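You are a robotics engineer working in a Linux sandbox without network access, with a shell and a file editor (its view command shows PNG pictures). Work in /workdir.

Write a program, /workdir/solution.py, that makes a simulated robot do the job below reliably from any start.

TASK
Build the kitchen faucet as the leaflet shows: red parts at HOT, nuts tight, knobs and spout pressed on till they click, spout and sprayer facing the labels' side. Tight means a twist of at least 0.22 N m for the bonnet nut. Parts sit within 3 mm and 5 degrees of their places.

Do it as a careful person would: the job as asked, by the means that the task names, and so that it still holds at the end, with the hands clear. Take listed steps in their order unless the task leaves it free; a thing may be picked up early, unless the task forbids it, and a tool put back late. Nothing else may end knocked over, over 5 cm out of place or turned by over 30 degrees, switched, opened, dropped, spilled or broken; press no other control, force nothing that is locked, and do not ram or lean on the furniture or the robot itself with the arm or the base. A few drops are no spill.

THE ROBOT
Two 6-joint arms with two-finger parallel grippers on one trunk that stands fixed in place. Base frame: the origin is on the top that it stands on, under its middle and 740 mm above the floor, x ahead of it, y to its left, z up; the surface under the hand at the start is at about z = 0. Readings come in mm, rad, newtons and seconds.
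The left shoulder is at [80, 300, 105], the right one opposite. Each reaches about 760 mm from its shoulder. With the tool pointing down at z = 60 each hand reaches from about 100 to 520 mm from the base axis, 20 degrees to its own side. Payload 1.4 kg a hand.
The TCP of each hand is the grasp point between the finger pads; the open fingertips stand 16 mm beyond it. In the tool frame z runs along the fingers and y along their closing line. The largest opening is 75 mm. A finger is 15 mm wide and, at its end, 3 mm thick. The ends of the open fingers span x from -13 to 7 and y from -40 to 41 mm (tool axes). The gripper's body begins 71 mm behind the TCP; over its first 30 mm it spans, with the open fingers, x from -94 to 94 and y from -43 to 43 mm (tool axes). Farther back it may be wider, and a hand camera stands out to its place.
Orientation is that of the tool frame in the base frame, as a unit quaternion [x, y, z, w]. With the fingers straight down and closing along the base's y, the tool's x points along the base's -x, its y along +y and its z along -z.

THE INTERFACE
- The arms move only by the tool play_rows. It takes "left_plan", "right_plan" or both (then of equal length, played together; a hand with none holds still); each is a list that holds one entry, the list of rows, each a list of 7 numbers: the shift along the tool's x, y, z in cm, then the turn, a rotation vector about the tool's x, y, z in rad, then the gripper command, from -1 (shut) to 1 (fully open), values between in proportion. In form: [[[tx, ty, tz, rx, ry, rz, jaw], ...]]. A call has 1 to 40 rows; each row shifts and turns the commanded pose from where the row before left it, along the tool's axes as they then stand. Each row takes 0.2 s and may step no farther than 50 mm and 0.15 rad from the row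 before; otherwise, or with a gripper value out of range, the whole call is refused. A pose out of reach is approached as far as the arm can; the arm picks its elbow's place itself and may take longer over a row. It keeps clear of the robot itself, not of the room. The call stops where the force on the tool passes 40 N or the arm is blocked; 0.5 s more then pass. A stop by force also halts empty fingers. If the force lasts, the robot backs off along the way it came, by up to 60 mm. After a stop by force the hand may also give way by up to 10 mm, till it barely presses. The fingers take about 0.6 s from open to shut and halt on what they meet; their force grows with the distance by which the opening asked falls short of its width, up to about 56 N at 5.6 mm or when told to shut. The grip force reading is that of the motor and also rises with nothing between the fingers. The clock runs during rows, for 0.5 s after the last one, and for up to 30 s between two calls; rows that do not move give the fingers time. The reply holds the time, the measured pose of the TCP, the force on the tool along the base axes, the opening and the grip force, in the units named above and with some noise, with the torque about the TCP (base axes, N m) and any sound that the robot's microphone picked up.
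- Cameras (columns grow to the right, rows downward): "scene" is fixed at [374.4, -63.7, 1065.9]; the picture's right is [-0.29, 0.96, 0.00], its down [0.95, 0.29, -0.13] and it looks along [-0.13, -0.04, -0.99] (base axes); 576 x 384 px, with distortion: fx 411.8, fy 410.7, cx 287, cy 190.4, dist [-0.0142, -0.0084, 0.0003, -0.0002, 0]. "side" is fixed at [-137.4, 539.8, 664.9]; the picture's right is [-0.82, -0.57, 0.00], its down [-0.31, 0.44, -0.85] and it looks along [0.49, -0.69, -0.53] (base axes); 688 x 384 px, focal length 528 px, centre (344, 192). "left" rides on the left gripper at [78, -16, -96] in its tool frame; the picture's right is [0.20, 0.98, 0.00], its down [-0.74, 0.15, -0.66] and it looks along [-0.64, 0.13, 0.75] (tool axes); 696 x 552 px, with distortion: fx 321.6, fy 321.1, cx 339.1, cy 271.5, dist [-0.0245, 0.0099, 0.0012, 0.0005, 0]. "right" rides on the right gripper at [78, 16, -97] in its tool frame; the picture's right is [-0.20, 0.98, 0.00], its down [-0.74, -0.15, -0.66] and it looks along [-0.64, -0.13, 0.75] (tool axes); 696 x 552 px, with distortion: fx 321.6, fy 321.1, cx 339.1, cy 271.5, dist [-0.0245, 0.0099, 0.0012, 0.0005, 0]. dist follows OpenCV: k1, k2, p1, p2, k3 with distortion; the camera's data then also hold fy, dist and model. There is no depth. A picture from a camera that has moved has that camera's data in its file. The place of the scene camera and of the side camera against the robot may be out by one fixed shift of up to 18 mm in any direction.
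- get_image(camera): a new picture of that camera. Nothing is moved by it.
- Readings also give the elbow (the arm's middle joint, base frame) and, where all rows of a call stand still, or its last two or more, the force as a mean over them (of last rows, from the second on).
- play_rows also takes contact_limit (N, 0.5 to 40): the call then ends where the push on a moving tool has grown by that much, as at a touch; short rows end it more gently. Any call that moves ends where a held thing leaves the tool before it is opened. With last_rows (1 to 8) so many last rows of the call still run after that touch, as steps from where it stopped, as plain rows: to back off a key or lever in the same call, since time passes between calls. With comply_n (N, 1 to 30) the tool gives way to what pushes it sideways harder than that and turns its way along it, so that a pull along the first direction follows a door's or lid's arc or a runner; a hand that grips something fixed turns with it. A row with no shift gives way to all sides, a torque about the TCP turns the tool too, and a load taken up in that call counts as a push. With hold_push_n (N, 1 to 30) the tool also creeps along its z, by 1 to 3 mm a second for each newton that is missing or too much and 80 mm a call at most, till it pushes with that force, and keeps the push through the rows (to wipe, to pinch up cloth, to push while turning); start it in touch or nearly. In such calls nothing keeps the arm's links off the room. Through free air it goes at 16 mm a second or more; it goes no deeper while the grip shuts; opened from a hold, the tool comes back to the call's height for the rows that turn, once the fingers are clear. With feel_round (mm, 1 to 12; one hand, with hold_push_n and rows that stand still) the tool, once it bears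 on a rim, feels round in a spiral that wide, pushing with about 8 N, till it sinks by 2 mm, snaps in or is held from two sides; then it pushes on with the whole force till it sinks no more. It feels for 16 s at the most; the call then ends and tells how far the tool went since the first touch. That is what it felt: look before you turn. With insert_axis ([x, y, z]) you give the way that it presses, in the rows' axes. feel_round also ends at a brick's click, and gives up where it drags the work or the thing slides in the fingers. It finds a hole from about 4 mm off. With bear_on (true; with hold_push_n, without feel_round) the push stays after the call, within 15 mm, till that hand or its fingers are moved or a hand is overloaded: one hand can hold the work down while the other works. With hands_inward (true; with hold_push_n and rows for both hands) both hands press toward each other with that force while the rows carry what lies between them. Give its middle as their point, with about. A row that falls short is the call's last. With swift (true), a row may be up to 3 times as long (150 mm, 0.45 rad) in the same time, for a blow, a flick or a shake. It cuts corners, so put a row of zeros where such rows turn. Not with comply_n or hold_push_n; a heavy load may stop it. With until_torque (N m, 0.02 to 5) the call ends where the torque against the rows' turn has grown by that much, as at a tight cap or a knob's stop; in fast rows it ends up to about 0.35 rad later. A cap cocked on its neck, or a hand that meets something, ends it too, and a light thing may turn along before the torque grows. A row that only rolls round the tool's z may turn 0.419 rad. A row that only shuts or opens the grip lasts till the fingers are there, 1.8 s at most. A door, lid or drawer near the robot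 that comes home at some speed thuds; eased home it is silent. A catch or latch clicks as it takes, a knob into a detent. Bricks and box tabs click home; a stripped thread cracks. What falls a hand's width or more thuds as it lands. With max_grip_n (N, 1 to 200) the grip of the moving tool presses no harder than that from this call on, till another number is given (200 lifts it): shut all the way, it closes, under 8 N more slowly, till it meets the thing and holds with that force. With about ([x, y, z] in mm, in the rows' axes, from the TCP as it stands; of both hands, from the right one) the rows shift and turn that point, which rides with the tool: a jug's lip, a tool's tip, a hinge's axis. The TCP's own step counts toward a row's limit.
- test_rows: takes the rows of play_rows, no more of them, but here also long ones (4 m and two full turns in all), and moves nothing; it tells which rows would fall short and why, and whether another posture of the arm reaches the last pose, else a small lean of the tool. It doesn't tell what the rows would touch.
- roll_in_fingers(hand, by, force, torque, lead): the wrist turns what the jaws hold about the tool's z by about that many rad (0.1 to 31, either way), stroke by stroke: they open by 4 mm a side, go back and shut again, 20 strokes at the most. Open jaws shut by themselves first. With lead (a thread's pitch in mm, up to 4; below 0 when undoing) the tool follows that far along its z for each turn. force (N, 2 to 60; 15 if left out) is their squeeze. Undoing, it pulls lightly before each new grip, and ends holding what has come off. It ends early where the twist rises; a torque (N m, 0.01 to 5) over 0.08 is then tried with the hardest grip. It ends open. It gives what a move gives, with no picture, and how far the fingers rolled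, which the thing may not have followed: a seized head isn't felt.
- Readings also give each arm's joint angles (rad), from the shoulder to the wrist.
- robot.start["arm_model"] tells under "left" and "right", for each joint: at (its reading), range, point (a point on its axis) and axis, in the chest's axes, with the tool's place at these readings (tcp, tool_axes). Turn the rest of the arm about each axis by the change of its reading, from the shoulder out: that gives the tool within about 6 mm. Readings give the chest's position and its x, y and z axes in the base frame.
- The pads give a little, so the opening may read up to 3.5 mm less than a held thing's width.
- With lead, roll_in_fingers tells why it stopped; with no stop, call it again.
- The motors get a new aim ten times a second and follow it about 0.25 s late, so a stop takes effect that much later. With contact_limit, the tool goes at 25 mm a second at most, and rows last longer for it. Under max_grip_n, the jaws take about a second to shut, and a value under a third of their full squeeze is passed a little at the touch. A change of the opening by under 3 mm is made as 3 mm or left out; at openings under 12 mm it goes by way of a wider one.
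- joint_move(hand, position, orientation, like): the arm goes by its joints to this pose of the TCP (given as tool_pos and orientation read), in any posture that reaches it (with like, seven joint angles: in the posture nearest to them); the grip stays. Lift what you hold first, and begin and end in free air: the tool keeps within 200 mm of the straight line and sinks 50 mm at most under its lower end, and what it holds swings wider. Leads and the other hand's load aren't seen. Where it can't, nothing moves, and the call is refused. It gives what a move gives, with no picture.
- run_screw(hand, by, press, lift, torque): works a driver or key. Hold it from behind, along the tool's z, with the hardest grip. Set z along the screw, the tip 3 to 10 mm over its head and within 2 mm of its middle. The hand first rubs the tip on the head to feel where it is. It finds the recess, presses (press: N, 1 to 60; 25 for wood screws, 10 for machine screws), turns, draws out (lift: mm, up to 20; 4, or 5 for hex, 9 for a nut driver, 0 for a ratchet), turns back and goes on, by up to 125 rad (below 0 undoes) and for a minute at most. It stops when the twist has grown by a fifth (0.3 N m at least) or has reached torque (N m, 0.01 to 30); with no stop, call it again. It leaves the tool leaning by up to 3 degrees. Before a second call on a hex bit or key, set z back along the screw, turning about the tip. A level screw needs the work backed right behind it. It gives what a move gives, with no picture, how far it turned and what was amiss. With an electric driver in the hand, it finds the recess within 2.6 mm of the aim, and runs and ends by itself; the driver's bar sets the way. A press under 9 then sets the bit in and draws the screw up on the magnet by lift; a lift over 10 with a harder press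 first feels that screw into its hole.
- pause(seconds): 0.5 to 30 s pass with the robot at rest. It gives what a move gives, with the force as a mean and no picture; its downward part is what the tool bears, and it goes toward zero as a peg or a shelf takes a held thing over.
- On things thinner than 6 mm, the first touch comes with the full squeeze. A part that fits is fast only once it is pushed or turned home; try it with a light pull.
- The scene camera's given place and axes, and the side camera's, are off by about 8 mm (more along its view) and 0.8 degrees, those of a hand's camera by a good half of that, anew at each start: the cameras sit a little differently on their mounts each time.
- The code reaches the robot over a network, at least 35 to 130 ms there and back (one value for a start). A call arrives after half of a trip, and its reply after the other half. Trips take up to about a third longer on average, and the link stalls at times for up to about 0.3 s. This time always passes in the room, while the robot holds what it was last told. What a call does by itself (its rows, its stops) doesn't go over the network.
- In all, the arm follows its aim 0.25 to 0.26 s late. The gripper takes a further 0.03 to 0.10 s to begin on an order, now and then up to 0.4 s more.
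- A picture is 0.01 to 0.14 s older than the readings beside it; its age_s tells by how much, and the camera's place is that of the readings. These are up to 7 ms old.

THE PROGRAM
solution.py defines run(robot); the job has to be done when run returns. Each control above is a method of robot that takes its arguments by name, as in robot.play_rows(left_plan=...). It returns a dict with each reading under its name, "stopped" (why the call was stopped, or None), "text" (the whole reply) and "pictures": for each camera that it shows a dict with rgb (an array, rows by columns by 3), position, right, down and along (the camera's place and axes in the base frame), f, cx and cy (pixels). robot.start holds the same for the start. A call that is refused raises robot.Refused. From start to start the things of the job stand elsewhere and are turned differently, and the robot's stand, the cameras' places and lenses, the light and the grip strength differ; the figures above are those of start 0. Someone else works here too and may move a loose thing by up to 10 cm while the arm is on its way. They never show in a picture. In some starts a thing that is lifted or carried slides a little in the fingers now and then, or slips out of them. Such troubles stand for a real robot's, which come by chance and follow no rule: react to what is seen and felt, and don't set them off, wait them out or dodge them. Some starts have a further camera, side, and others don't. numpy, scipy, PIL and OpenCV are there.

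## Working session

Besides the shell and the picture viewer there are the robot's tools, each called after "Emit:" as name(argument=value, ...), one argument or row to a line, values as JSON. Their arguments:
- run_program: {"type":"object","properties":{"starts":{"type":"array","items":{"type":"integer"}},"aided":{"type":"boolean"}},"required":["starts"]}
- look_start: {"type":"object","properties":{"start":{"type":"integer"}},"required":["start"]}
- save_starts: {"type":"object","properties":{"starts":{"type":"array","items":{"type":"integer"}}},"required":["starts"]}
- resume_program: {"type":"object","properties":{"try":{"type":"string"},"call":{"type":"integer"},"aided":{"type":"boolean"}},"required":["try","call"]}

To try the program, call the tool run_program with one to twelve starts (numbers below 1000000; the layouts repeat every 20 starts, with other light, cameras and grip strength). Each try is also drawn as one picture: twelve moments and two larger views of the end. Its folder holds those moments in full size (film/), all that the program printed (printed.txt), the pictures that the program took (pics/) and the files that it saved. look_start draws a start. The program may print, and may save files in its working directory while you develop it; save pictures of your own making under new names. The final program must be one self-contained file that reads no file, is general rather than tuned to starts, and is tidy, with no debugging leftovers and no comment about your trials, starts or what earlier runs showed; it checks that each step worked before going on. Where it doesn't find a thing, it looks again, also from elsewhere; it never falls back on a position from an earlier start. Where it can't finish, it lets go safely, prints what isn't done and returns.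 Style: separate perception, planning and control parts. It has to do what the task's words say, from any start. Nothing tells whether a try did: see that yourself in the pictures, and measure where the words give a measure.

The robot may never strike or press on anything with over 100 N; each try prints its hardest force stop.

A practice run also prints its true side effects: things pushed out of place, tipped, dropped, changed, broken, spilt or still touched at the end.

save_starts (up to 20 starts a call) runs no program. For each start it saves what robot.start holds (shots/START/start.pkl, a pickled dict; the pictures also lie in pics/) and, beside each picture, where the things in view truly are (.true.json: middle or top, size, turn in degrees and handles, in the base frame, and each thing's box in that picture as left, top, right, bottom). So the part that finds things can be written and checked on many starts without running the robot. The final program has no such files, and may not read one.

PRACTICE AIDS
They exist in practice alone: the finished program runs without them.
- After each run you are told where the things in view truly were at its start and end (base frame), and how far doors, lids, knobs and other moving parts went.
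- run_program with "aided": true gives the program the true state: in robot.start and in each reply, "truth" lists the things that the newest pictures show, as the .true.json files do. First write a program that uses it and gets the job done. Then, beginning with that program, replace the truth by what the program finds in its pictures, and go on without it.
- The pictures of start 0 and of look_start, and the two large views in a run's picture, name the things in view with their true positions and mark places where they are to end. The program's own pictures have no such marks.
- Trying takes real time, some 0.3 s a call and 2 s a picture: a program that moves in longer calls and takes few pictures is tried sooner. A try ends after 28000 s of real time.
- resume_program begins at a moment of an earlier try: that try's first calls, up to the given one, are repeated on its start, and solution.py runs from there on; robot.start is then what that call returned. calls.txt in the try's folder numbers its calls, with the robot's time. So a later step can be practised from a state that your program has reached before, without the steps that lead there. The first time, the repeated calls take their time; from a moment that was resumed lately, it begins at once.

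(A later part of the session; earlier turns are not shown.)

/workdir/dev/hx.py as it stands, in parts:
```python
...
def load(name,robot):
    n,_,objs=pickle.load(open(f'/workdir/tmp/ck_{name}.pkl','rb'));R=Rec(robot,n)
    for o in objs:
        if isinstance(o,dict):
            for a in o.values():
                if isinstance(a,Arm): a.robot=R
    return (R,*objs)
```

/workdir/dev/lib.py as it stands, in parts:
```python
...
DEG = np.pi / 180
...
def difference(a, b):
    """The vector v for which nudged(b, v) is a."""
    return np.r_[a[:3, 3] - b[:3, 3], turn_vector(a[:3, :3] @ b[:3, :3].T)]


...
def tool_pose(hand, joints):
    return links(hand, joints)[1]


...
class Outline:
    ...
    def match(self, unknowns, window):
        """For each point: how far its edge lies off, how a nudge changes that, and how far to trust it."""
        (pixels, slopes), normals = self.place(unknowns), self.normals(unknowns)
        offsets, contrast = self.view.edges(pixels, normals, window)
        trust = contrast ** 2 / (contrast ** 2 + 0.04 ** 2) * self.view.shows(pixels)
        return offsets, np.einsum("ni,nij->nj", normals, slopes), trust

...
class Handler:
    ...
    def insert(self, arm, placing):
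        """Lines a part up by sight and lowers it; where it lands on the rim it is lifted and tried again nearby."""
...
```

View /workdir/tmp/a.png

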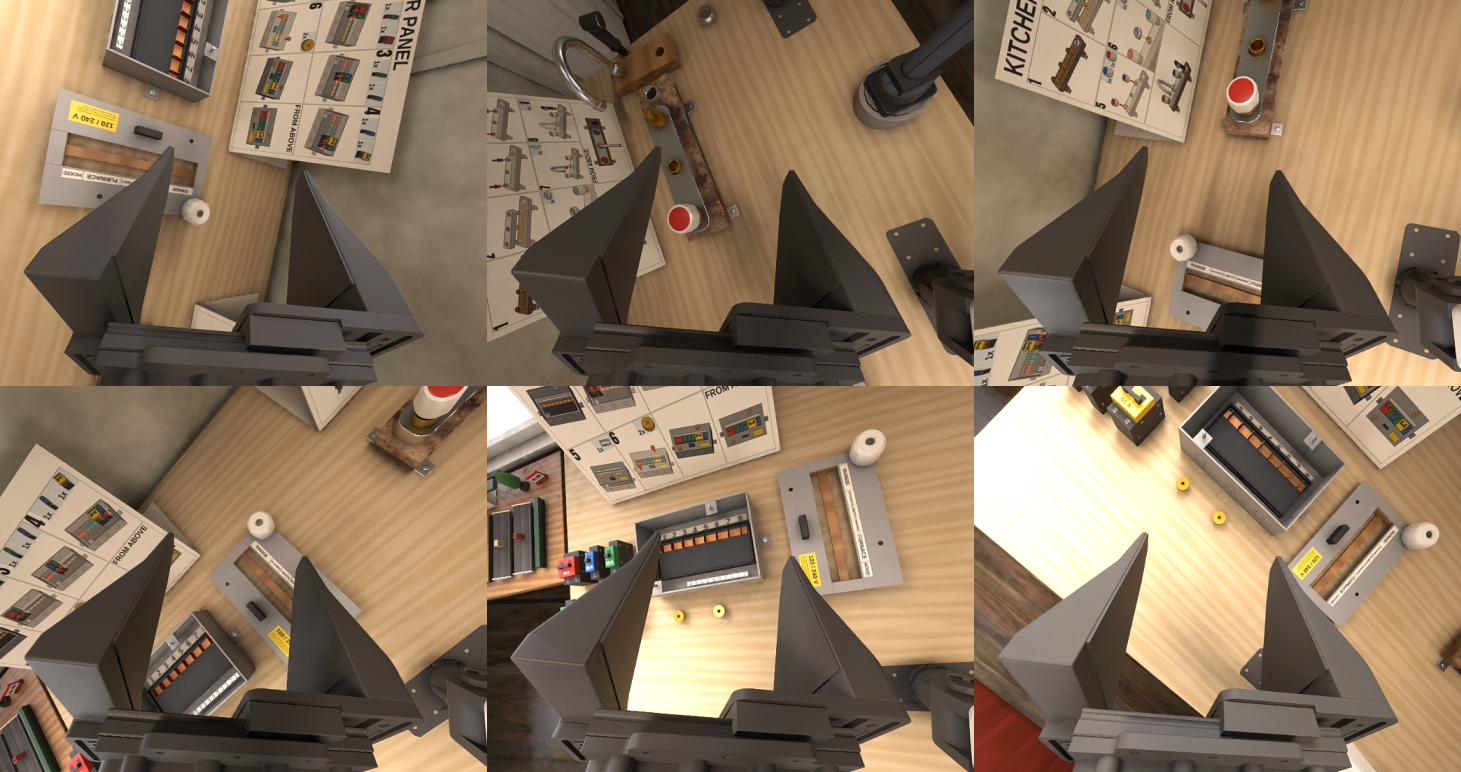

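```bash
cd /workdir && ./lg 041_start521 33 156 s b| cut -c1-130 | head -40; echo; ./lg 041_start525 0 157 e | cut -c1-130 | head -30;  ./lg 041_start525 278 415 e | cut -c1-130 | head -30
```

```text
37 see bod .82 1.8/0.2; nut .90 0.7/0.0; pla .93 0.4/0.1; pla .92 0.4/0.2
40 see bod .86 0.9/0.1; pla .93 0.2/0.1; pla .93 0.2/0.3
44 felt [-0.7 -0.6 -1.3] [0.0 -0.0 -0.2] F [-0.7, 0.5, 1.3]
44 reached deck plate right cost 2.2 pitch 10 head 83 lean 10 [0.0 26.2 26.5] goal None miss [-0.7 -0.6 -1.3]
45 gap 53.7 57.9
45 way_out [-10.0 -17.3 0.0]
47 bear 0 moved [0.5 2.0 0.1] [0.5 -0.1 -0.0] F [1.6, -0.4, 1.1] T [0.01, 0.58, -0.03]
49 bear 0 moved [1.0 2.6 0.2] [0.7 -0.2 -0.1] F [2.4, -0.1, 1.3] T [0.2, 0.34, -0.12]
51 bear 0 moved [1.6 3.9 0.3] [0.9 -0.4 0.2] F [2.8, 0.0, 1.3] T [0.14, 0.36, -0.08]
53 bear 0 moved [1.4 3.8 0.4] [0.8 -0.3 0.1] F [1.2, 0.9, -1.5] T [0.08, 0.18, 0.0]
55 bear 0 moved [2.3 4.3 0.3] [1.2 -0.4 0.0] F [0.2, 0.0, -1.5] T [0.13, 0.03, -0.05]
56 bear 0 moved [-0.4 1.6 -0.1] [0.1 0.0 0.3] F [-0.1, -0.3, -0.8] T [0.03, 0.06, 0.06]
59 see bod .89 1.4/0.2; nut .85 0.3/0.0; pla .50 1.0/0.2; pla .49 1.2/0.4
60 !! seat deck plate: the deck plate is stuck, or slid in the fingers
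61 bear 0 moved [-0.1 -0.5 -0.1] [-0.1 0.0 0.0] F [-0.5, -0.1, 1.3] T [0.0, 0.03, 0.03]
62 bear 0 moved [-0.1 -0.5 -0.1] [0.0 0.0 -0.1] F [0.6, 0.4, 0.7] T [0.04, -0.01, -0.02]
98 see bod .73 0.9/0.2; nut .82 0.5/0.1; pla .48 1.3/2.8; pla .65 4.3/3.1
102 see bod .80 0.9/0.1; pla .69 0.2/0.4; pla .77 0.9/1.5
105 felt [-0.6 -0.1 0.2] [0.1 -0.0 0.1] F [0.5, 0.2, 1.1]
105 reached deck plate right cost 1.7 pitch 1 head -101 lean -0 [0.0 25.0 20.7] goal None miss [-0.6 -0.1 0.2]
106 gap 53.4 58.0
106 way_out [-17.3 -10.0 0.0]
108 bear 0 moved [0.5 0.5 0.2] [0.2 -0.1 -0.0] F [1.1, 0.8, -0.3] T [0.09, -0.01, -0.02]
110 bear 0 moved [1.2 0.5 0.6] [0.3 -0.3 0.1] F [-1.1, -0.7, -0.8] T [0.06, -0.03, -0.03]
112 see r pla .79 1.3/1.4; pla .80 1.6/1.5; bod .83 1.0/0.2
112 DROP deck plate row 1 of 34
114 !! seat deck plate: practice drop
115 bear 0 moved [-1.0 -0.8 -0.1] [0.1 0.1 -0.1] F [1.3, 0.8, -0.7] T [-0.01, -0.02, 0.02]
117 see r pla .23 0.6/1.4; pla .28 5.0/9.0; pla .23 36.3/9.4; pla .18 0.0/0.0; pla .26 0.0/0.0; pla .24 0.0/0.0; pla .25 0.0/0.0; 
119 >> row 3 (right): touch
121 felt [2.7 0.8 1.5] [0.1 -0.6 -0.1] F [0.3, -0.9, 1.3]
121 down deck plate [260.0 -240.0 0.0] tilt 0 is 1 pitch 2
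122 bear 0 moved [2.3 0.1 3.9] [-0.3 -0.9 -0.3] F [-1.2, 0.0, -1.5] T [0.01, -0.05, 0.01]
126 see bod .81 0.3/0.1; pla .40 8.4/6.0; pla .75 15.1/11.1
129 see bod .81 2.0/0.3; nut .86 0.8/0.0; pla .96 0.9/0.3; pla .95 1.1/0.4
134 see bod .90 0.3/0.2; nut .87 0.5/0.0; pla .92 0.3/0.1; pla .91 0.3/0.2
135 felt [-0.6 -0.6 -1.2] [-0.1 -0.1 -0.1] F [-0.3, -0.7, 0.9]
135 reached deck plate right cost 1.5 pitch 20 head 79 lean 20 [0.0 -22.7 21.8] goal None miss [-0.6 -0.6 -1.2]
136 gap 53.4 57.4
138 see r pla .87 0.7/0.3; pla .88 1.0/0.3; nut .85 0.8/0.0

0 STEP 0 seat deck plate
37 !! seat deck plate: the deck plate is not where it was
72 find deck plate 0.6 [205.8 -56.0 12.2] tilt 0 7s
75 find deck plate 0.64 [205.4 -56.0 12.2] tilt 0 9s
79 find deck plate 0.67 [206.0 -56.2 12.2] tilt 0 11s
93 !! seat deck plate: practice drop
100 !! seat deck plate: the deck plate does not go into its place
108 !! seat deck plate: the deck plate does not go into its place
116 !! seat deck plate: the deck plate does not go into its place
156 STEP 1 seat red cartridge
278 STEP 2 seat blue cartridge
295 !! seat blue cartridge: practice drop
304 !! seat blue cartridge: the blue cartridge is not where it was
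339 find blue cartridge 0.63 [261.2 -54.4 9.8] tilt 90 16s
342 find blue cartridge 0.61 [260.1 -54.7 9.7] tilt 90 15s
347 find blue cartridge 0.62 [260.1 -54.5 9.7] tilt 90 12s
365 !! seat blue cartridge: a pose is out of reach
415 STEP 3 seat bonnet nut
```

```bash
cd /workdir && ./lg 041_start523 463 1471 e | grep -v touch | cut -c1-130 | head -90
```

```text
463 STEP 2 seat blue cartridge
482 >> heard: thud
483 !! seat blue cartridge: practice drop
492 !! seat blue cartridge: the blue cartridge is not where it was
527 find deck plate 0.61 [164.2 -87.4 12.2] tilt 0 6s
527 find blue cartridge 0.56 [160.9 117.7 9.8] tilt 90 8s
530 find blue cartridge 0.56 [161.3 118.2 8.6] tilt 90 9s
535 find blue cartridge 0.56 [161.1 118.1 9.4] tilt 90 9s
537 tight l [28, 32, 4] own arm@11
541 tight l [2] own arm@0
543 >> left hand out of reach, approached as far as the arm can: row 1 (row 1: the arm would meet the robot's body; short by 8.0 m
545 >> left hand out of reach, approached as far as the arm can: row 1 (row 1: the arm would meet the robot's body; short by 13.0 
547 >> left hand out of reach, approached as far as the arm can: row 1 (row 1: the arm would meet the robot's body; short by 15.0 
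547 !! seat blue cartridge: a move was refused: it found no way there; nothing moved
552 >> left hand out of reach, approached as far as the arm can: row 21 (row 21: joint 4 at its end (1 is at the shoulder); short 
584 find deck plate 0.61 [164.5 -87.2 12.2] tilt 0 7s
584 tight l [29, 4] own arm@10
588 tight l [4] stand@0
590 >> left hand out of reach, approached as far as the arm can: row 1 (row 1: the arm would meet the robot's body; short by 9.0 m
592 >> left hand out of reach, approached as far as the arm can: row 1 (row 1: the arm would meet the robot's body; short by 14.0 
594 >> left hand out of reach, approached as far as the arm can: row 1 (row 1: the arm would meet the robot's body; short by 14.0 
594 !! seat blue cartridge: a move was refused: it found no way there; nothing moved
602 >> left hand out of reach, approached as far as the arm can: row 4 (row 4: joint 4 at its end (1 is at the shoulder); short by
630 find deck plate 0.62 [164.6 -87.4 12.2] tilt 0 6s
630 tight l [29, 4] own arm@10
636 >> left hand out of reach, approached as far as the arm can: row 1 (row 1: the arm would meet the robot's body; short by 6.0 m
638 >> left hand out of reach, approached as far as the arm can: row 1 (row 1: the arm would meet the robot's body; short by 14.0 
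640 >> left hand out of reach, approached as far as the arm can: row 1 (row 1: the arm would meet the robot's body; short by 12.0 
640 !! seat blue cartridge: a move was refused: it found no way there; nothing moved
676 find deck plate 0.61 [164.2 -87.1 12.2] tilt 0 6s
680 tight l [4] stand@11
682 >> left hand out of reach, approached as far as the arm can: row 1 (row 1: the arm would meet the robot's body; short by 11.0 
684 >> left hand out of reach, approached as far as the arm can: row 1 (row 1: the arm would meet the robot's body; short by 14.0 
686 >> left hand out of reach, approached as far as the arm can: row 1 (row 1: the arm would meet the robot's body; short by 12.0 
686 !! seat blue cartridge: a move was refused: it found no way there; nothing moved
721 find deck plate 0.61 [164.3 -87.3 12.2] tilt 0 8s
727 >> left hand out of reach, approached as far as the arm can: row 1 (row 1: the arm would meet the robot's body; short by 9.0 m
729 >> left hand out of reach, approached as far as the arm can: row 1 (row 1: the arm would meet the robot's body; short by 14.0 
731 >> left hand out of reach, approached as far as the arm can: row 1 (row 1: the arm would meet the robot's body; short by 13.0 
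731 !! seat blue cartridge: a move was refused: it found no way there; nothing moved
739 >> left hand out of reach, approached as far as the arm can: row 8 (row 8: joint 4 at its end (1 is at the shoulder); short by
768 find deck plate 0.59 [164.9 -87.1 12.2] tilt 0 7s
768 tight l [29, 4] own arm@10
772 tight l [5] stand@11
774 >> left hand out of reach, approached as far as the arm can: row 1 (row 1: the arm would meet the robot's body; short by 8.0 m
776 >> left hand out of reach, approached as far as the arm can: row 1 (row 1: the arm would meet the robot's body; short by 13.0 
778 >> left hand out of reach, approached as far as the arm can: row 1 (row 1: the arm would meet the robot's body; short by 11.0 
778 !! seat blue cartridge: a move was refused: it found no way there; nothing moved
780 STEP 5 seat bonnet nut
792 !! seat bonnet nut: practice drop
800 !! seat bonnet nut: the bonnet nut is not where it was
835 find bonnet nut 0.64 [402.4 193.7 5.7] tilt 180 14s
835 find deck plate 0.62 [164.4 -87.3 12.2] tilt 0 12s
838 find bonnet nut 0.64 [401.8 192.5 5.7] tilt 180 19s
840 find bonnet nut 0.67 [401.5 192.5 5.7] tilt 180 9s
899 find bonnet nut 0.62 [279.5 221.7 17.2] tilt 90 9s
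899 find deck plate 0.61 [164.1 -86.8 12.2] tilt 0 6s
902 find bonnet nut 0.6 [279.7 221.1 17.2] tilt 90 7s
904 find bonnet nut 0.66 [279.5 221.1 17.2] tilt 90 12s
927 RIM bonnet nut [5.6 1.5 22.6] -> [3.8 1.3 22.3]
938 RIM bonnet nut [3.2 0.6 22.4] -> [2.3 0.6 22.2]
947 RIM bonnet nut [2.3 0.5 22.3] -> [1.7 0.4 22.2]
958 RIM bonnet nut [2.5 1.7 22.6] -> [1.6 1.5 22.4]
969 RIM bonnet nut [0.8 1.6 22.5] -> [-0.0 1.6 22.3]
978 RIM bonnet nut [-0.1 -2.1 22.3] -> [-0.7 -2.2 22.2]
992 RIM bonnet nut [-0.4 -0.2 22.5] -> [-0.8 -0.2 22.3]
1004 RIM bonnet nut [-0.3 0.9 22.5] -> [-1.1 0.8 22.3]
1005 !! seat bonnet nut: the bonnet nut does not go into its place
1012 !! seat bonnet nut: the bonnet nut does not go into its place
1018 !! seat bonnet nut: the bonnet nut does not go into its place
1024 !! seat bonnet nut: the bonnet nut does not go into its place
1030 !! seat bonnet nut: the bonnet nut does not go into its place
1036 !! seat bonnet nut: the bonnet nut does not go into its place
1049 STEP 11 seat spout ring
1062 !! seat spout ring: practice drop
1072 !! seat spout ring: the spout ring is not where it was
1107 find deck plate 0.63 [164.4 -87.0 12.2] tilt 0 6s
1107 find spout ring 0.49 [196.2 -288.7 7.3] tilt 0 17s
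1110 find spout ring 0.56 [195.9 -289.6 7.3] tilt 0 16s
1112 find spout ring 0.6 [195.5 -289.4 7.3] tilt 0 15s
1135 !! seat spout ring: the spout ring does not sit right
1172 find deck plate 0.61 [164.5 -87.1 12.2] tilt 0 6s
1203 !! seat spout ring: the spout ring does not sit right
1238 find deck plate 0.61 [163.8 -87.2 12.2] tilt 0 8s
1278 !! seat spout ring: the spout ring does not sit right
1314 find deck plate 0.6 [164.5 -87.1 12.2] tilt 0 14s
1345 !! seat spout ring: the spout ring does not sit right
1380 find deck plate 0.61 [163.7 -87.5 12.2] tilt 0 7s
1407 !! seat spout ring: the spout ring does not sit right
1444 find deck plate 0.62 [164.4 -87.0 12.2] tilt 0 16s
```

```bash
cd /workdir && ./lg 041_start523 535 553 w r| cut -c1-260; ./lg 041_start523 840 945 s | cut -c1-150;  ./lg 041_start523 1004 1020 s | cut -c1-150
```

```text
535 find blue cartridge 0.56 [161.1 118.1 9.4] tilt 90 9s
535 plan blue cartridge -> body left inf 1s
535 plan blue cartridge -> table left 5.5 8s
535 plan blue cartridge -> table left 5.5 5s
535 route r [40, 40]
537 tight l [28, 32, 4] own arm@11
541 plan blue cartridge -> table left 11.2 5s
541 tight l [2] own arm@0
543 >> left hand out of reach, approached as far as the arm can: row 1 (row 1: the arm would meet the robot's body; short by 8.0 mm and 0.0 rad)
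545 >> left hand out of reach, approached as far as the arm can: row 1 (row 1: the arm would meet the robot's body; short by 13.0 mm and 0.017 rad)
547 >> left hand out of reach, approached as far as the arm can: row 1 (row 1: the arm would meet the robot's body; short by 15.0 mm and 0.017 rad)
547 !! seat blue cartridge: a move was refused: it found no way there; nothing moved
551 route l [13, 40]
552 >> left hand out of reach, approached as far as the arm can: row 21 (row 21: joint 4 at its end (1 is at the shoulder); short by 7.0 mm and 0.07 rad)
840 see l kno .88 1.2/0.1; kno .75 0.2/0.1
840 find bonnet nut 0.67 [401.5 192.5 5.7] tilt 180 9s
840 plan bonnet nut -> body left inf 1s
840 plan bonnet nut -> table right 6.5 1s
840 plan bonnet nut -> table right 6.5 2s
845 see r kno .32 0.0/0.0; kno .42 0.0/0.0; nut .63 2.9/2.2; nut .64 2.8/1.0
845 plan bonnet nut -> table right 6.3 1s
849 see r kno .45 2.7/0.4; kno .30 0.0/0.0; nut .44 6.6/1.4; nut .42 7.6/0.5
853 felt [0.1 -1.0 -0.2] [0.1 0.1 -0.1] F [-2.7, -3.8, -0.7]
853 reached bonnet nut right cost 6.3 pitch 48 head 13 lean -132 [8.4 -2.3 -6.5] goal None miss [0.1 -1.0 -0.2]
854 gap 32.6 53.1
856 see r nut .69 0.6/1.0; nut .68 2.1/1.0; kno .38 0.0/0.0; kno .46 1.9/0.3
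858 see r nut .54 0.3/0.2; nut .73 3.7/1.0; kno .84 1.4/0.5; nut .86 0.7/0.1; car .46 0.6/0.1
861 felt [1.5 2.0 6.6] [0.8 -0.7 -0.2] F [0.0, 0.6, 1.1]
861 down bonnet nut [274.2 220.0 17.2] tilt 90 is 98 pitch 37
865 see r kno .65 1.1/0.5; car .51 0.3/0.4; nut .88 1.2/2.2; nut .88 1.3/2.5
899 find bonnet nut 0.62 [279.5 221.7 17.2] tilt 90 9s
899 find deck plate 0.61 [164.1 -86.8 12.2] tilt 0 6s
902 see bod .75 1.2/0.2; car .80 0.1/0.0; kno .84 0.3/0.1
902 find bonnet nut 0.6 [279.7 221.1 17.2] tilt 90 7s
904 see l kno .87 1.2/0.1; kno .64 0.7/0.1; nut .80 0.9/0.0
904 find bonnet nut 0.66 [279.5 221.1 17.2] tilt 90 12s
904 plan bonnet nut -> body left 2.8 0s
904 plan bonnet nut -> body left 2.8 0s
906 see l kno .78 1.1/0.1; nut .74 0.9/0.1; nut .70 0.7/0.4; nut .72 0.7/0.6
906 plan bonnet nut -> body left 2.7 0s
910 see l kno .76 1.8/0.2; nut .77 0.6/0.0; nut .74 1.0/0.2; nut .77 1.0/0.3
912 felt [-1.0 0.3 0.3] [0.1 -0.2 0.0] F [0.1, -0.3, 1.8]
912 reached bonnet nut left cost 2.7 pitch 30 head 2 lean 60 [-10.1 0.0 16.0] goal None miss [-1.0 0.3 0.3]
913 gap 33.4 52.6
915 see l nut .65 0.9/2.3; nut .74 2.4/3.1; kno .77 0.7/0.1; nut .80 0.5/0.1
917 see l nut .76 0.6/0.2; nut .76 1.3/0.2; bod .53 1.9/0.3; car .76 0.1/0.1
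921 see l nut .76 0.3/0.2; nut .76 0.8/0.2; bod .54 0.7/0.1; car .68 0.1/0.0; pla .78 0.8/0.3
924 see l nut .75 0.2/0.0; nut .76 0.6/0.1; bod .52 1.5/0.2; car .68 0.0/0.0; pla .74 0.5/0.2
925 >> row 4 (left): touch
926 >> row 2 (left): touch
926 felt [2.4 -4.4 22.9] [-3.1 -2.5 -1.0] F [-1.6, 1.0, -0.8]
927 see l nut .64 1.3/0.6; nut .68 0.7/6.5; bod .55 1.0/0.1; car .81 0.0/0.0; pla .81 0.4/0.1
927 RIM bonnet nut [5.6 1.5 22.6] -> [3.8 1.3 22.3]
933 see l nut .64 0.1/0.4; nut .48 2.1/5.9; bod .54 0.4/0.1; car .70 0.1/0.0; pla .77 0.4/0.0
936 >> row 3 (left): touch
937 >> row 3 (left): touch
937 felt [0.9 -2.9 24.0] [-1.2 -0.8 -0.6] F [-0.6, 0.4, -0.8]
938 see l nut .61 0.2/0.1; nut .64 0.8/0.3; bod .53 1.2/0.2; car .67 0.1/0.0; pla .76 0.7/0.1
938 RIM bonnet nut [3.2 0.6 22.4] -> [2.3 0.6 22.2]
944 see l nut .62 0.1/0.3; nut .62 0.4/0.4; bod .54 0.4/0.0; car .71 0.1/0.0; pla .80 0.3/0.0
945 >> row 3 (left): touch
1004 see l nut .64 0.1/0.3; nut .64 0.3/0.5; bod .54 0.2/0.0; car .50 0.0/0.0; pla .78 0.1/0.0
1004 RIM bonnet nut [-0.3 0.9 22.5] -> [-1.1 0.8 22.3]
1005 !! seat bonnet nut: the bonnet nut does not go into its place
1008 see l nut .56 0.1/0.2; nut .42 3.3/8.4; nut .46 7.1/1.9; bod .64 0.7/0.1; car .62 0.0/0.0; kno .50 0.4/0.4
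1011 felt [5.1 -3.0 7.6] [-1.0 -1.8 -0.3] F [-1.7, 0.0, 3.5]
1012 !! seat bonnet nut: the bonnet nut does not go into its place
1014 see l nut .55 0.2/0.8; nut .36 3.9/1.7; nut .39 5.3/1.9; bod .61 0.5/0.0; car .60 0.0/0.0; kno .50 0.3/0.3
1017 felt [6.5 -3.1 7.8] [-0.8 -2.3 -0.4] F [-0.3, 1.5, 4.2]
1018 !! seat bonnet nut: the bonnet nut does not go into its place
1020 see l nut .55 0.1/0.5; nut .39 2.2/7.3; nut .38 5.4/2.8; bod .64 0.7/0.1; car .74 0.0/0.0; kno .50 0.4/0.2; kno .53 0.8/0.1
```

```bash
cd /workdir && ./crop 3 0.6 350 300 1150 1104 041_start523 902 904 915 927 992 1008
```

```text
(no output)
```

View /workdir/tmp/a.png

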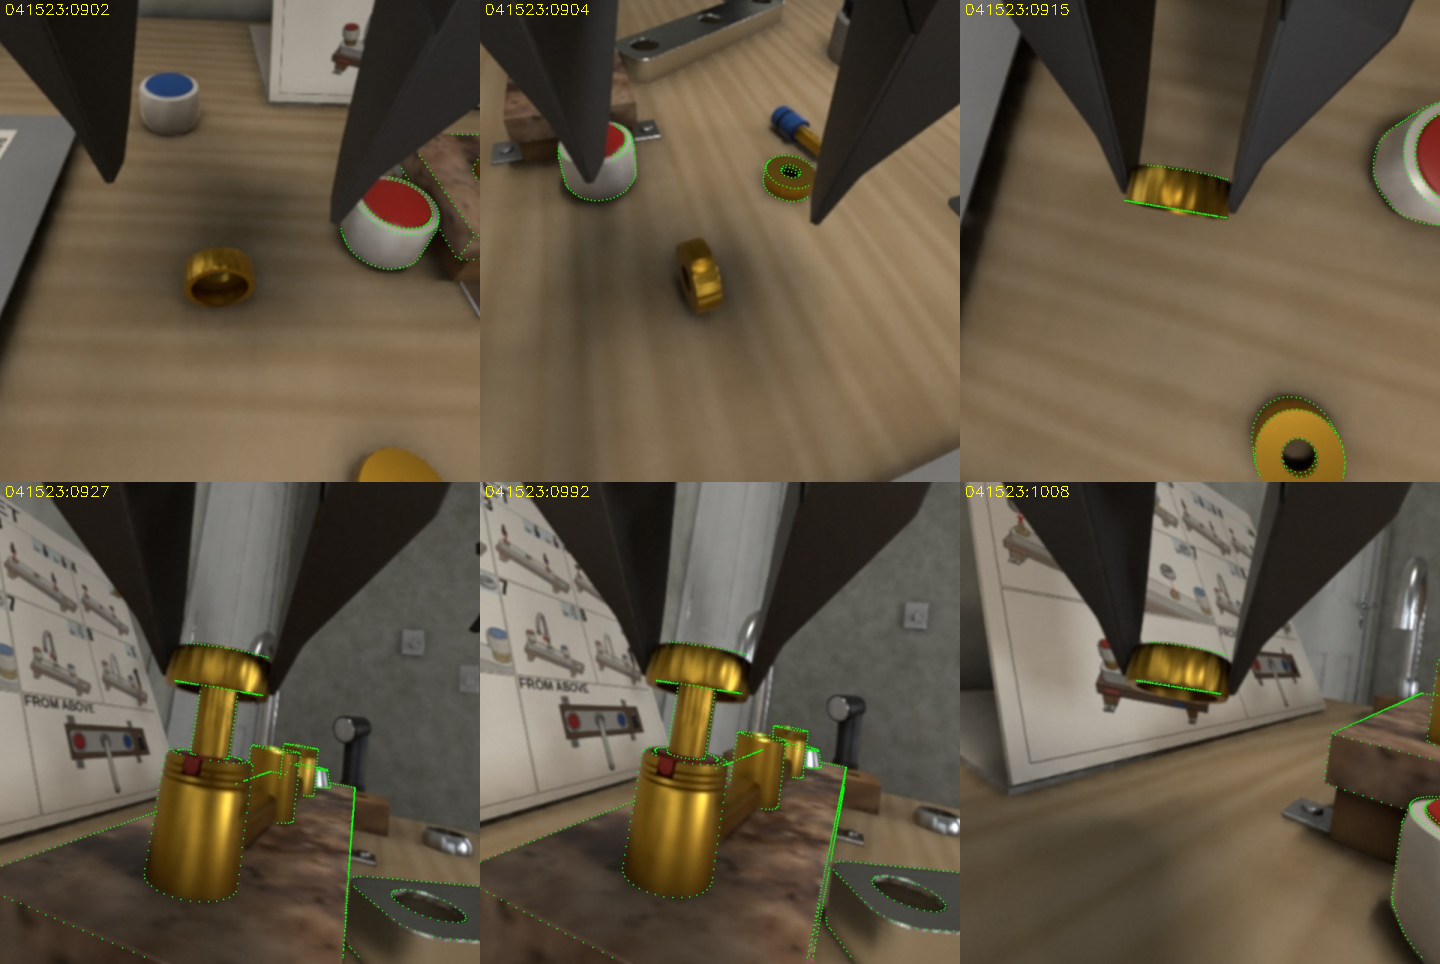

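```bash
cd /workdir && cat > tmp/lg3.py <<'EOF'
import sys;sys.path.insert(0,'/workdir/dev')
from hx import *
f=open(f'/workdir/runs/{sys.argv[1]}/lag.pkl','rb');a,b=int(sys.argv[2]),int(sys.argv[3]);T0=None
while True:
    try: d=pickle.load(f)
    except EOFError: break
    if a<=d['n']<=b:
        T=tool_pose(d['hand'],d['q']);C=tool_pose(d['hand'],d['c'])
        if T0 is None: T0=T
        print(d['n'],d['by'],np.round(difference(T,T0)/[1,1,1,DEG,DEG,DEG],1),'cmd',np.round(difference(C,T)/[1,1,1,DEG,DEG,DEG],1),d['F'],d['T'])
EOF
python3 tmp/lg3.py 041_start521 45 56; python3 tmp/lg3.py 041_start521 106 111;python3 tmp/lg3.py 041_start523 45 56; python3 tmp/lg3.py 041_start523 104 113; grep -n "BODY" -A8 src/20_kit.py | head -24; ./crop 2 0.5 0 0 1392 1104 041_start521 40 59
```

```text
45 set_opening [0. 0. 0. 0. 0. 0.] cmd [-4.5  0.2 -1.4  0.2  1.3  0.2] [-0.8, 0.3, -0.4] [0.01, -0.1, 0.0]
46 trace [-1.3 -2.1 -0.6  3.9 -0.7 -0.4] cmd [-11.7 -16.4   0.1  -3.7   1.1   0.5] [7.3, 7.2, 0.0] [-0.38, 1.14, -0.25]
47 bear_down [-0.8 -0.1 -0.5  4.3 -0.8 -0.4] cmd [-0.5 -2.  -0.1 -0.5  0.1  0. ] [1.6, -0.4, 1.1] [0.01, 0.58, -0.03]
48 trace [-3.7 -3.1 -0.7  3.8 -0.7 -0.9] cmd [-29.3 -31.8  -1.   -8.4   5.4   0.5] [8.5, 8.6, 0.8] [0.18, 1.29, -0.39]
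49 bear_down [-2.7 -0.5 -0.5  4.6 -0.9 -1. ] cmd [-1.  -2.6 -0.2 -0.7  0.2  0.1] [2.4, -0.1, 1.3] [0.2, 0.34, -0.12]
50 trace [-4.6 -3.8 -0.9  3.7 -0.5 -1.2] cmd [-37.3 -38.6  -0.3 -10.4   7.4   0.6] [5.4, 8.5, 0.1] [0.09, 0.53, -0.4]
51 bear_down [-3.   0.1 -0.5  4.6 -0.9 -1. ] cmd [-1.6 -3.9 -0.3 -0.9  0.4 -0.1] [2.8, 0.0, 1.3] [0.14, 0.36, -0.08]
52 trace [-5.5 -4.5 -0.7  3.6 -0.5 -1.5] cmd [-50.9 -49.4   1.2 -13.4  10.8   0.8] [6.5, 11.2, -0.7] [0.42, 0.23, -0.51]
53 bear_down [-4.1 -0.7 -0.3  4.5 -0.8 -1.4] cmd [-1.4 -3.8 -0.4 -0.8  0.3 -0.1] [1.2, 0.9, -1.5] [0.08, 0.18, 0.0]
54 trace [-7.4 -6.  -0.6  3.  -0.3 -1.9] cmd [-67.9 -62.6   5.5 -16.9  15.    1.4] [8.2, 13.2, -0.7] [0.58, -0.03, -0.49]
55 bear_down [-5.1 -1.7 -0.3  4.2 -0.7 -1.9] cmd [-2.3 -4.3 -0.3 -1.2  0.4 -0. ] [0.2, 0.0, -1.5] [0.13, 0.03, -0.05]
56 bear_down [-5.5 -0.1 -0.4  4.3 -0.6 -1.6] cmd [ 0.4 -1.5  0.1 -0.1 -0.  -0.3] [-0.1, -0.3, -0.8] [0.03, 0.06, 0.06]
106 set_opening [0. 0. 0. 0. 0. 0.] cmd [ 0.4  0.1 -2.2 -0.1  0.2 -0.1] [0.5, -0.1, 2.0] [-0.08, 0.0, -0.02]
107 trace [-12.6  -4.3   2.2   1.5  -1.3  -1.1] cmd [-7.1 -5.9 -2.6 -1.5  1.5  1.1] [1.0, 0.6, 0.4] [0.2, -0.04, -0.1]
108 bear_down [-12.1  -3.8   2.4   1.7  -1.4  -1.1] cmd [-0.5 -0.5 -0.2 -0.2  0.1  0. ] [1.1, 0.8, -0.3] [0.09, -0.01, -0.02]
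109 trace [-28.7  -8.2   1.2   1.    2.4   0.4] cmd [-18.3  -8.8  -5.9  -3.2   4.3   1.1] [0.4, 1.9, 4.0] [-0.01, -0.21, -0.15]
110 bear_down [-27.4  -7.8   1.8   1.3   2.1   0.5] cmd [-1.2 -0.4 -0.6 -0.3  0.3 -0.1] [-1.1, -0.7, -0.8] [0.06, -0.03, -0.03]
111 trace [-15.7  -9.1  22.2   0.3   0.2   0. ] cmd [ 1.7  0.4  2.8  0.  -1.  -0.1] [-1.0, -0.6, -2.4] [-0.05, -0.03, 0.03]
45 set_opening [0. 0. 0. 0. 0. 0.] cmd [-0.4  1.4 -4.2  0.6  0.1 -0.2] [0.1, 0.6, 1.9] [0.1, -0.08, 0.04]
46 trace [-3.5 -0.1  0.2 -2.6 -1.2  0.4] cmd [-15.5   9.4   1.2   2.1   1.3  -0.5] [7.0, -5.7, 2.1] [1.01, 0.98, -0.51]
47 bear_down [-1.7  0.5 -0.2 -2.6 -1.3  0.5] cmd [-1.8 -0.6  0.4 -0.   0.1 -0.1] [1.3, -0.8, 0.4] [0.79, 0.59, -0.32]
48 trace [-6.4  1.8 -0.1 -2.1 -0.9 -0.1] cmd [-34.9  28.5  -5.4   7.    5.9  -0.6] [10.2, -5.2, 2.9] [0.48, 0.57, -0.55]
49 bear_down [-3.2  1.1 -0.4 -2.3 -1.4  0. ] cmd [-3.2  0.8  0.3  0.2  0.5 -0.1] [1.2, 0.5, 0.8] [0.38, 0.35, -0.18]
50 trace [-8.6  3.4 -0.4 -1.7 -0.9 -0.8] cmd [-43.2  36.5  -6.8   8.9   8.1  -0. ] [9.7, -3.6, 0.6] [0.46, 0.56, -0.51]
51 bear_down [-5.   3.3 -0.4 -1.9 -1.6 -0.9] cmd [-3.6  0.1  0.   0.2  0.8  0.2] [0.8, 1.1, -0.4] [0.23, 0.22, -0.11]
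52 trace [-11.5   5.6  -0.1  -1.3  -0.8  -1.9] cmd [-55.5  48.6  -8.5  12.2  11.3   1. ] [13.7, -6.0, 2.1] [0.19, 0.23, -0.85]
53 bear_down [-6.7  5.4 -0.5 -1.5 -1.7 -1.9] cmd [-4.8  0.3  0.4  0.2  0.9  0.1] [0.3, 1.7, -1.1] [0.16, 0.14, -0.09]
54 trace [-16.    9.8  -0.5  -0.6  -0.6  -3.9] cmd [-70.4  63.7  -7.7  16.5  15.1   3.2] [14.8, -6.3, 1.4] [0.22, 0.13, -1.12]
55 bear_down [-9.9  9.6 -0.6 -0.7 -1.8 -3.9] cmd [-6.1  0.2  0.1  0.1  1.3  0. ] [0.8, -1.1, -0.7] [0.1, 0.0, -0.1]
56 bear_down [-8.7 10.  -0.3 -0.7 -1.9 -3.7] cmd [-1.2 -0.4 -0.3 -0.   0.  -0.2] [-0.4, -2.5, 0.7] [0.15, -0.06, -0.01]
104 set_opening [0. 0. 0. 0. 0. 0.] cmd [-0.5 -1.6 -1.8 -0.4  0.1 -0.1] [0.1, -0.9, 1.3] [0.08, -0.03, -0.04]
105 trace [-4.4  2.8 -0.4  1.2 -2.2 -1.8] cmd [-16.3  -5.7   0.1  -1.5   2.    1.8] [9.3, -1.5, -2.7] [0.53, 1.03, -0.11]
106 bear_down [-3.1  4.7 -0.8  1.5 -2.4 -2.3] cmd [-1.3 -1.9  0.5 -0.3  0.2  0.6] [0.4, -1.1, 0.5] [0.41, 0.05, -0.15]
107 trace [-5.9  2.3 -0.4  0.9 -2.2 -2.6] cmd [-34.6 -11.6   0.6  -2.4   7.4   3. ] [9.8, -1.3, -2.3] [0.22, 0.54, -0.29]
108 bear_down [-3.1  5.4 -0.9  1.6 -2.7 -3.2] cmd [-2.8 -3.1  0.5 -0.7  0.5  0.6] [1.5, 0.5, 0.7] [0.17, 0.09, -0.14]
109 trace [-6.5  2.3 -0.6  1.  -2.3 -2.9] cmd [-43.3 -15.2   1.4  -3.1  10.    3.4] [12.5, 0.6, -1.4] [0.03, 0.27, -0.37]
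110 bear_down [-4.6  6.7 -0.7  1.9 -2.8 -3.4] cmd [-1.9 -4.4  0.2 -0.9  0.6  0.6] [-0.1, -0.5, 0.0] [0.16, 0.14, -0.06]
111 trace [-7.9  2.3 -0.5  0.8 -2.4 -3.6] cmd [-55.8 -20.6   2.9  -3.8  13.9   4. ] [13.0, -0.9, -0.9] [-0.1, 0.12, -0.45]
112 bear_down [-22.1  -2.4   0.7  -0.1   0.9  -3.1] cmd [14.3  4.7 -1.2  0.9 -3.4 -0.5] [-1.2, 0.7, 1.5] [-0.09, 0.37, 0.01]
113 trace [-19.3  -1.7  21.   -0.3   0.1  -0.2] cmd [ 1.7  2.7  3.7  0.7 -0.8  0.4] [1.1, 0.6, -1.7] [0.05, 0.02, 0.0]
38:BODY = Shape(Slab((-42, 42), (-205, 140), (24.4, STONE_TOP), "stone"),
39-             socket(0), *map(socket, VALVE_Y.values()),
40-             Lathe([(11, STONE_TOP), (20.9, STONE_TOP), (17, GUIDE_TOP), (13.4, GUIDE_TOP), (11, 54)], "chrome",
41-                   shift(y=GUIDE_Y)),
42-             *[Slab((-42.1, -41), (y - 20, y + 20), (26.7, 40.9), colour) for colour, y in VALVE_Y.items()],
43-             rough=[Slab((-6.5, 6.5), (-90, 90), (STONE_TOP, 56), "brass"),
44-                    *[Slab((-40, 40), (y - 15, y + 15), (0, 24.4), None) for y in (-135, 115)],
45-                    *[Slab((-62, 62), (y - 12, y + 12), (0, 5), None) for y in (-135, 115)]])
46-PLATE = Shape(Slab((-26.8, 26.8), (-129, 129), (0, 24.4), "chrome", 14, [(0, y, 14.3) for y in (-101.6, 0, 101.6)]))
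```

View /workdir/tmp/a.png

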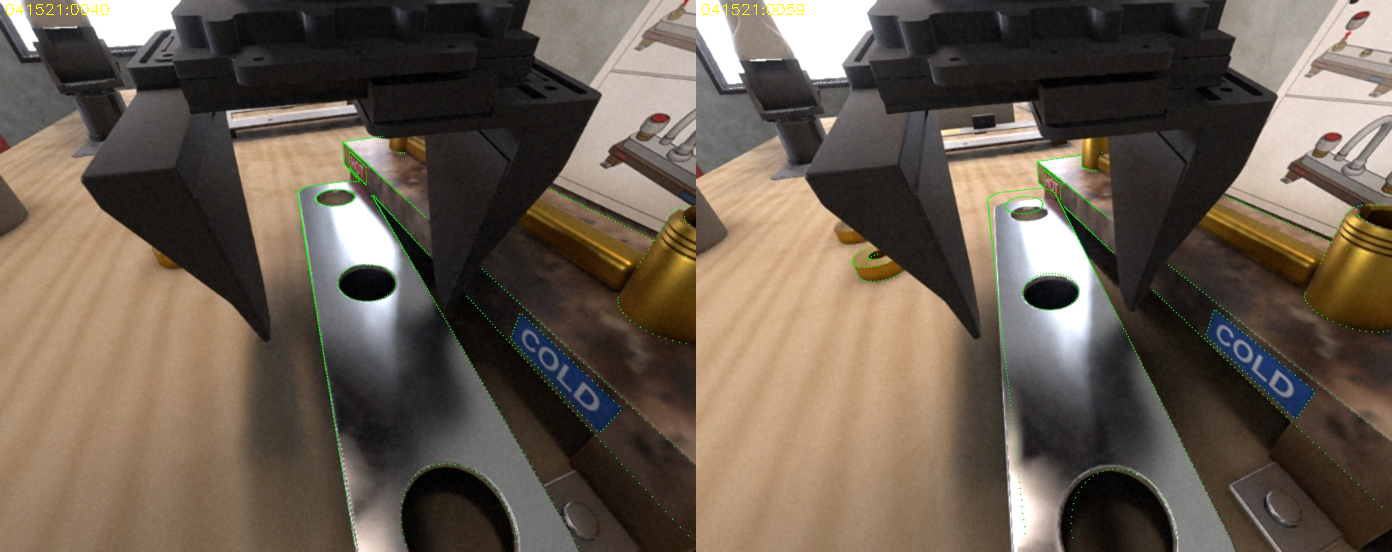

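```bash
cd /workdir && python3 - <<'EOF'
import glob,re
for f in sorted(glob.glob('runs/037*/log.txt')+glob.glob('runs/041*/log.txt')):
    cur=None
    for l in open(f):
        m=re.match(r'\[(\d+) \d+s\]\s*(.*)',l)
        if not m: continue
        t=m[2]
        r=re.match(r'reached (.*?) (left|right) cost (\S+) pitch (\S+) head \S+ lean (\S+)',t)
        if r:
            cur=[f.split('/')[1][9:],m[1],r[1],'c'+r[3],'p'+r[4],'lean'+r[5]] if abs(float(r[5]))>47 or abs(float(r[4])-abs(float(r[5])))>12 and 'spout'!=r[1] and 'sprayer' not in r[1] else None
        elif cur:
            if t.startswith('RIM'): cur.append('RIM')
            if t.startswith('down') or t.startswith('!!'): print(*cur,re.sub(r'\[\S+ \S+ (\S+)\]',r'z\1',t)[:70].replace(cur[2],''));cur=None
EOF
```

```text
316 121 red cartridge c10.2 p39 lean-54 !! seat : the  is not where it was
316 287 blue cartridge c1.9 p50 lean-36 down  z0.0 tilt 0 is 1 pitch 36
316 792 spout c9.0 p22 lean-70 !! seat : the  does not go into its place
316 838 spout c5.5 p22 lean70 !! seat : stopped in row 5 (left hand): the held thing left the t
316 899 spout c5.7 p21 lean70 down  z55.5 tilt 0 is 1 pitch 74
317 141 red cartridge c11.3 p12 lean102 !! seat : a pose is out of reach
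317 161 red cartridge c4.6 p0 lean-90 !! seat : the  is stuck, or slid in the fing
317 216 red cartridge c11.6 p27 lean78 down  z52.7 tilt 0 is 1 pitch 80
317 304 blue cartridge c3.8 p24 lean66 down  z52.7 tilt 0 is 2 pitch 74
317 878 blue knob c2.8 p12 lean-102 down  z23.8 tilt 90 is 90 pitch 11
317 941 blue knob c2.0 p35 lean54 down  z90.0 tilt 0 is 0 pitch 58
317 1137 spout c5.9 p41 lean-50 down  z55.5 tilt 0 is 0 pitch 57
318 219 blue cartridge c7.9 p15 lean90 down  z9.8 tilt 90 is 90 pitch 15
318 279 blue cartridge c3.0 p36 lean54 down  z52.7 tilt 0 is 0 pitch 55
318 963 blue knob c3.8 p48 lean-132 down  z23.8 tilt 90 is 90 pitch 42
318 1022 blue knob c3.4 p48 lean-132 down  z23.8 tilt 90 is 88 pitch 44
318 1086 blue knob c2.2 p36 lean54 RIM down  z90.0 tilt 0 is 0 pitch 56
318 1289 spout c4.2 p12 lean70 down  z55.5 tilt 0 is 0 pitch 70
520 242 blue cartridge c4.7 p0 lean-90 down  z9.8 tilt 90 is 90 pitch 1
520 303 blue cartridge c2.9 p36 lean54 down  z52.7 tilt 0 is 2 pitch 55
520 811 blue knob c3.5 p20 lean72 RIM RIM down  z90.0 tilt 0 is 0 pitch 72
520 1283 side sprayer c9.0 p12 lean102 down  z16.6 tilt 90 is 90 pitch 29
520 1343 side sprayer c6.4 p42 lean-48 down  z29.6 tilt 0 is 1 pitch 46
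521 227 red cartridge c4.7 p0 lean-90 down  z9.8 tilt 90 is 90 pitch 36
521 291 red cartridge c3.1 p36 lean54 down  z52.8 tilt 0 is 0 pitch 54
521 392 blue cartridge c4.1 p25 lean66 down  z52.7 tilt 0 is 1 pitch 69
521 1316 spout c7.6 p41 lean-50 down  z55.6 tilt 0 is 0 pitch 50
521 1459 side sprayer c7.5 p22 lean-90 down  z16.6 tilt 90 is 90 pitch 2
522 148 red cartridge c3.0 p36 lean54 RIM down  z52.7 tilt 0 is 2 pitch 55
522 752 blue knob c3.4 p49 lean-132 down  z23.8 tilt 90 is 89 pitch 43
522 829 blue knob c2.1 p37 lean54 down  z90.1 tilt 0 is 1 pitch 56
523 382 red cartridge c5.2 p18 lean108 down  z9.8 tilt 90 is 90 pitch 18
523 444 red cartridge c3.1 p36 lean54 down  z52.6 tilt 0 is 0 pitch 54
523 853 bonnet nut c6.3 p48 lean-132 down  z17.2 tilt 90 is 98 pitch 37
523 912 bonnet nut c2.7 p30 lean60 RIM RIM RIM RIM RIM RIM RIM RIM !! seat : the  does not go into its place
523 1565 spout c6.6 p30 lean80 RIM down  z55.5 tilt 0 is 1 pitch 77
524 233 blue cartridge c3.1 p36 lean54 !! seat : the  can't be set down as it is 
524 1212 spout c5.4 p12 lean80 down  z55.5 tilt 0 is 0 pitch 79
524 1381 side sprayer c9.1 p39 lean-54 down  z29.7 tilt 0 is 1 pitch 55
525 244 red cartridge c4.2 p12 lean78 down  z52.7 tilt 0 is 2 pitch 74
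525 357 blue cartridge c4.4 p12 lean78 !! seat : a pose is out of reach
525 387 blue cartridge c3.0 p36 lean54 down  z52.7 tilt 0 is 1 pitch 58
525 974 blue knob c3.2 p48 lean-132 down  z23.8 tilt 90 is 89 pitch 44
525 1042 blue knob c1.9 p36 lean54 !! seat : stopped in row 4 (left hand): the held thing left t
525 1101 blue knob c3.2 p28 lean66 RIM down  z90.0 tilt 0 is 0 pitch 67
525 1340 spout c7.2 p29 lean120 down  z13.2 tilt 90 is 89 pitch 37
525 1409 spout c5.1 p41 lean-50 down  z55.5 tilt 0 is 0 pitch 57
525 1571 side sprayer c9.6 p15 lean-90 down  z16.6 tilt 90 is 90 pitch 9
```

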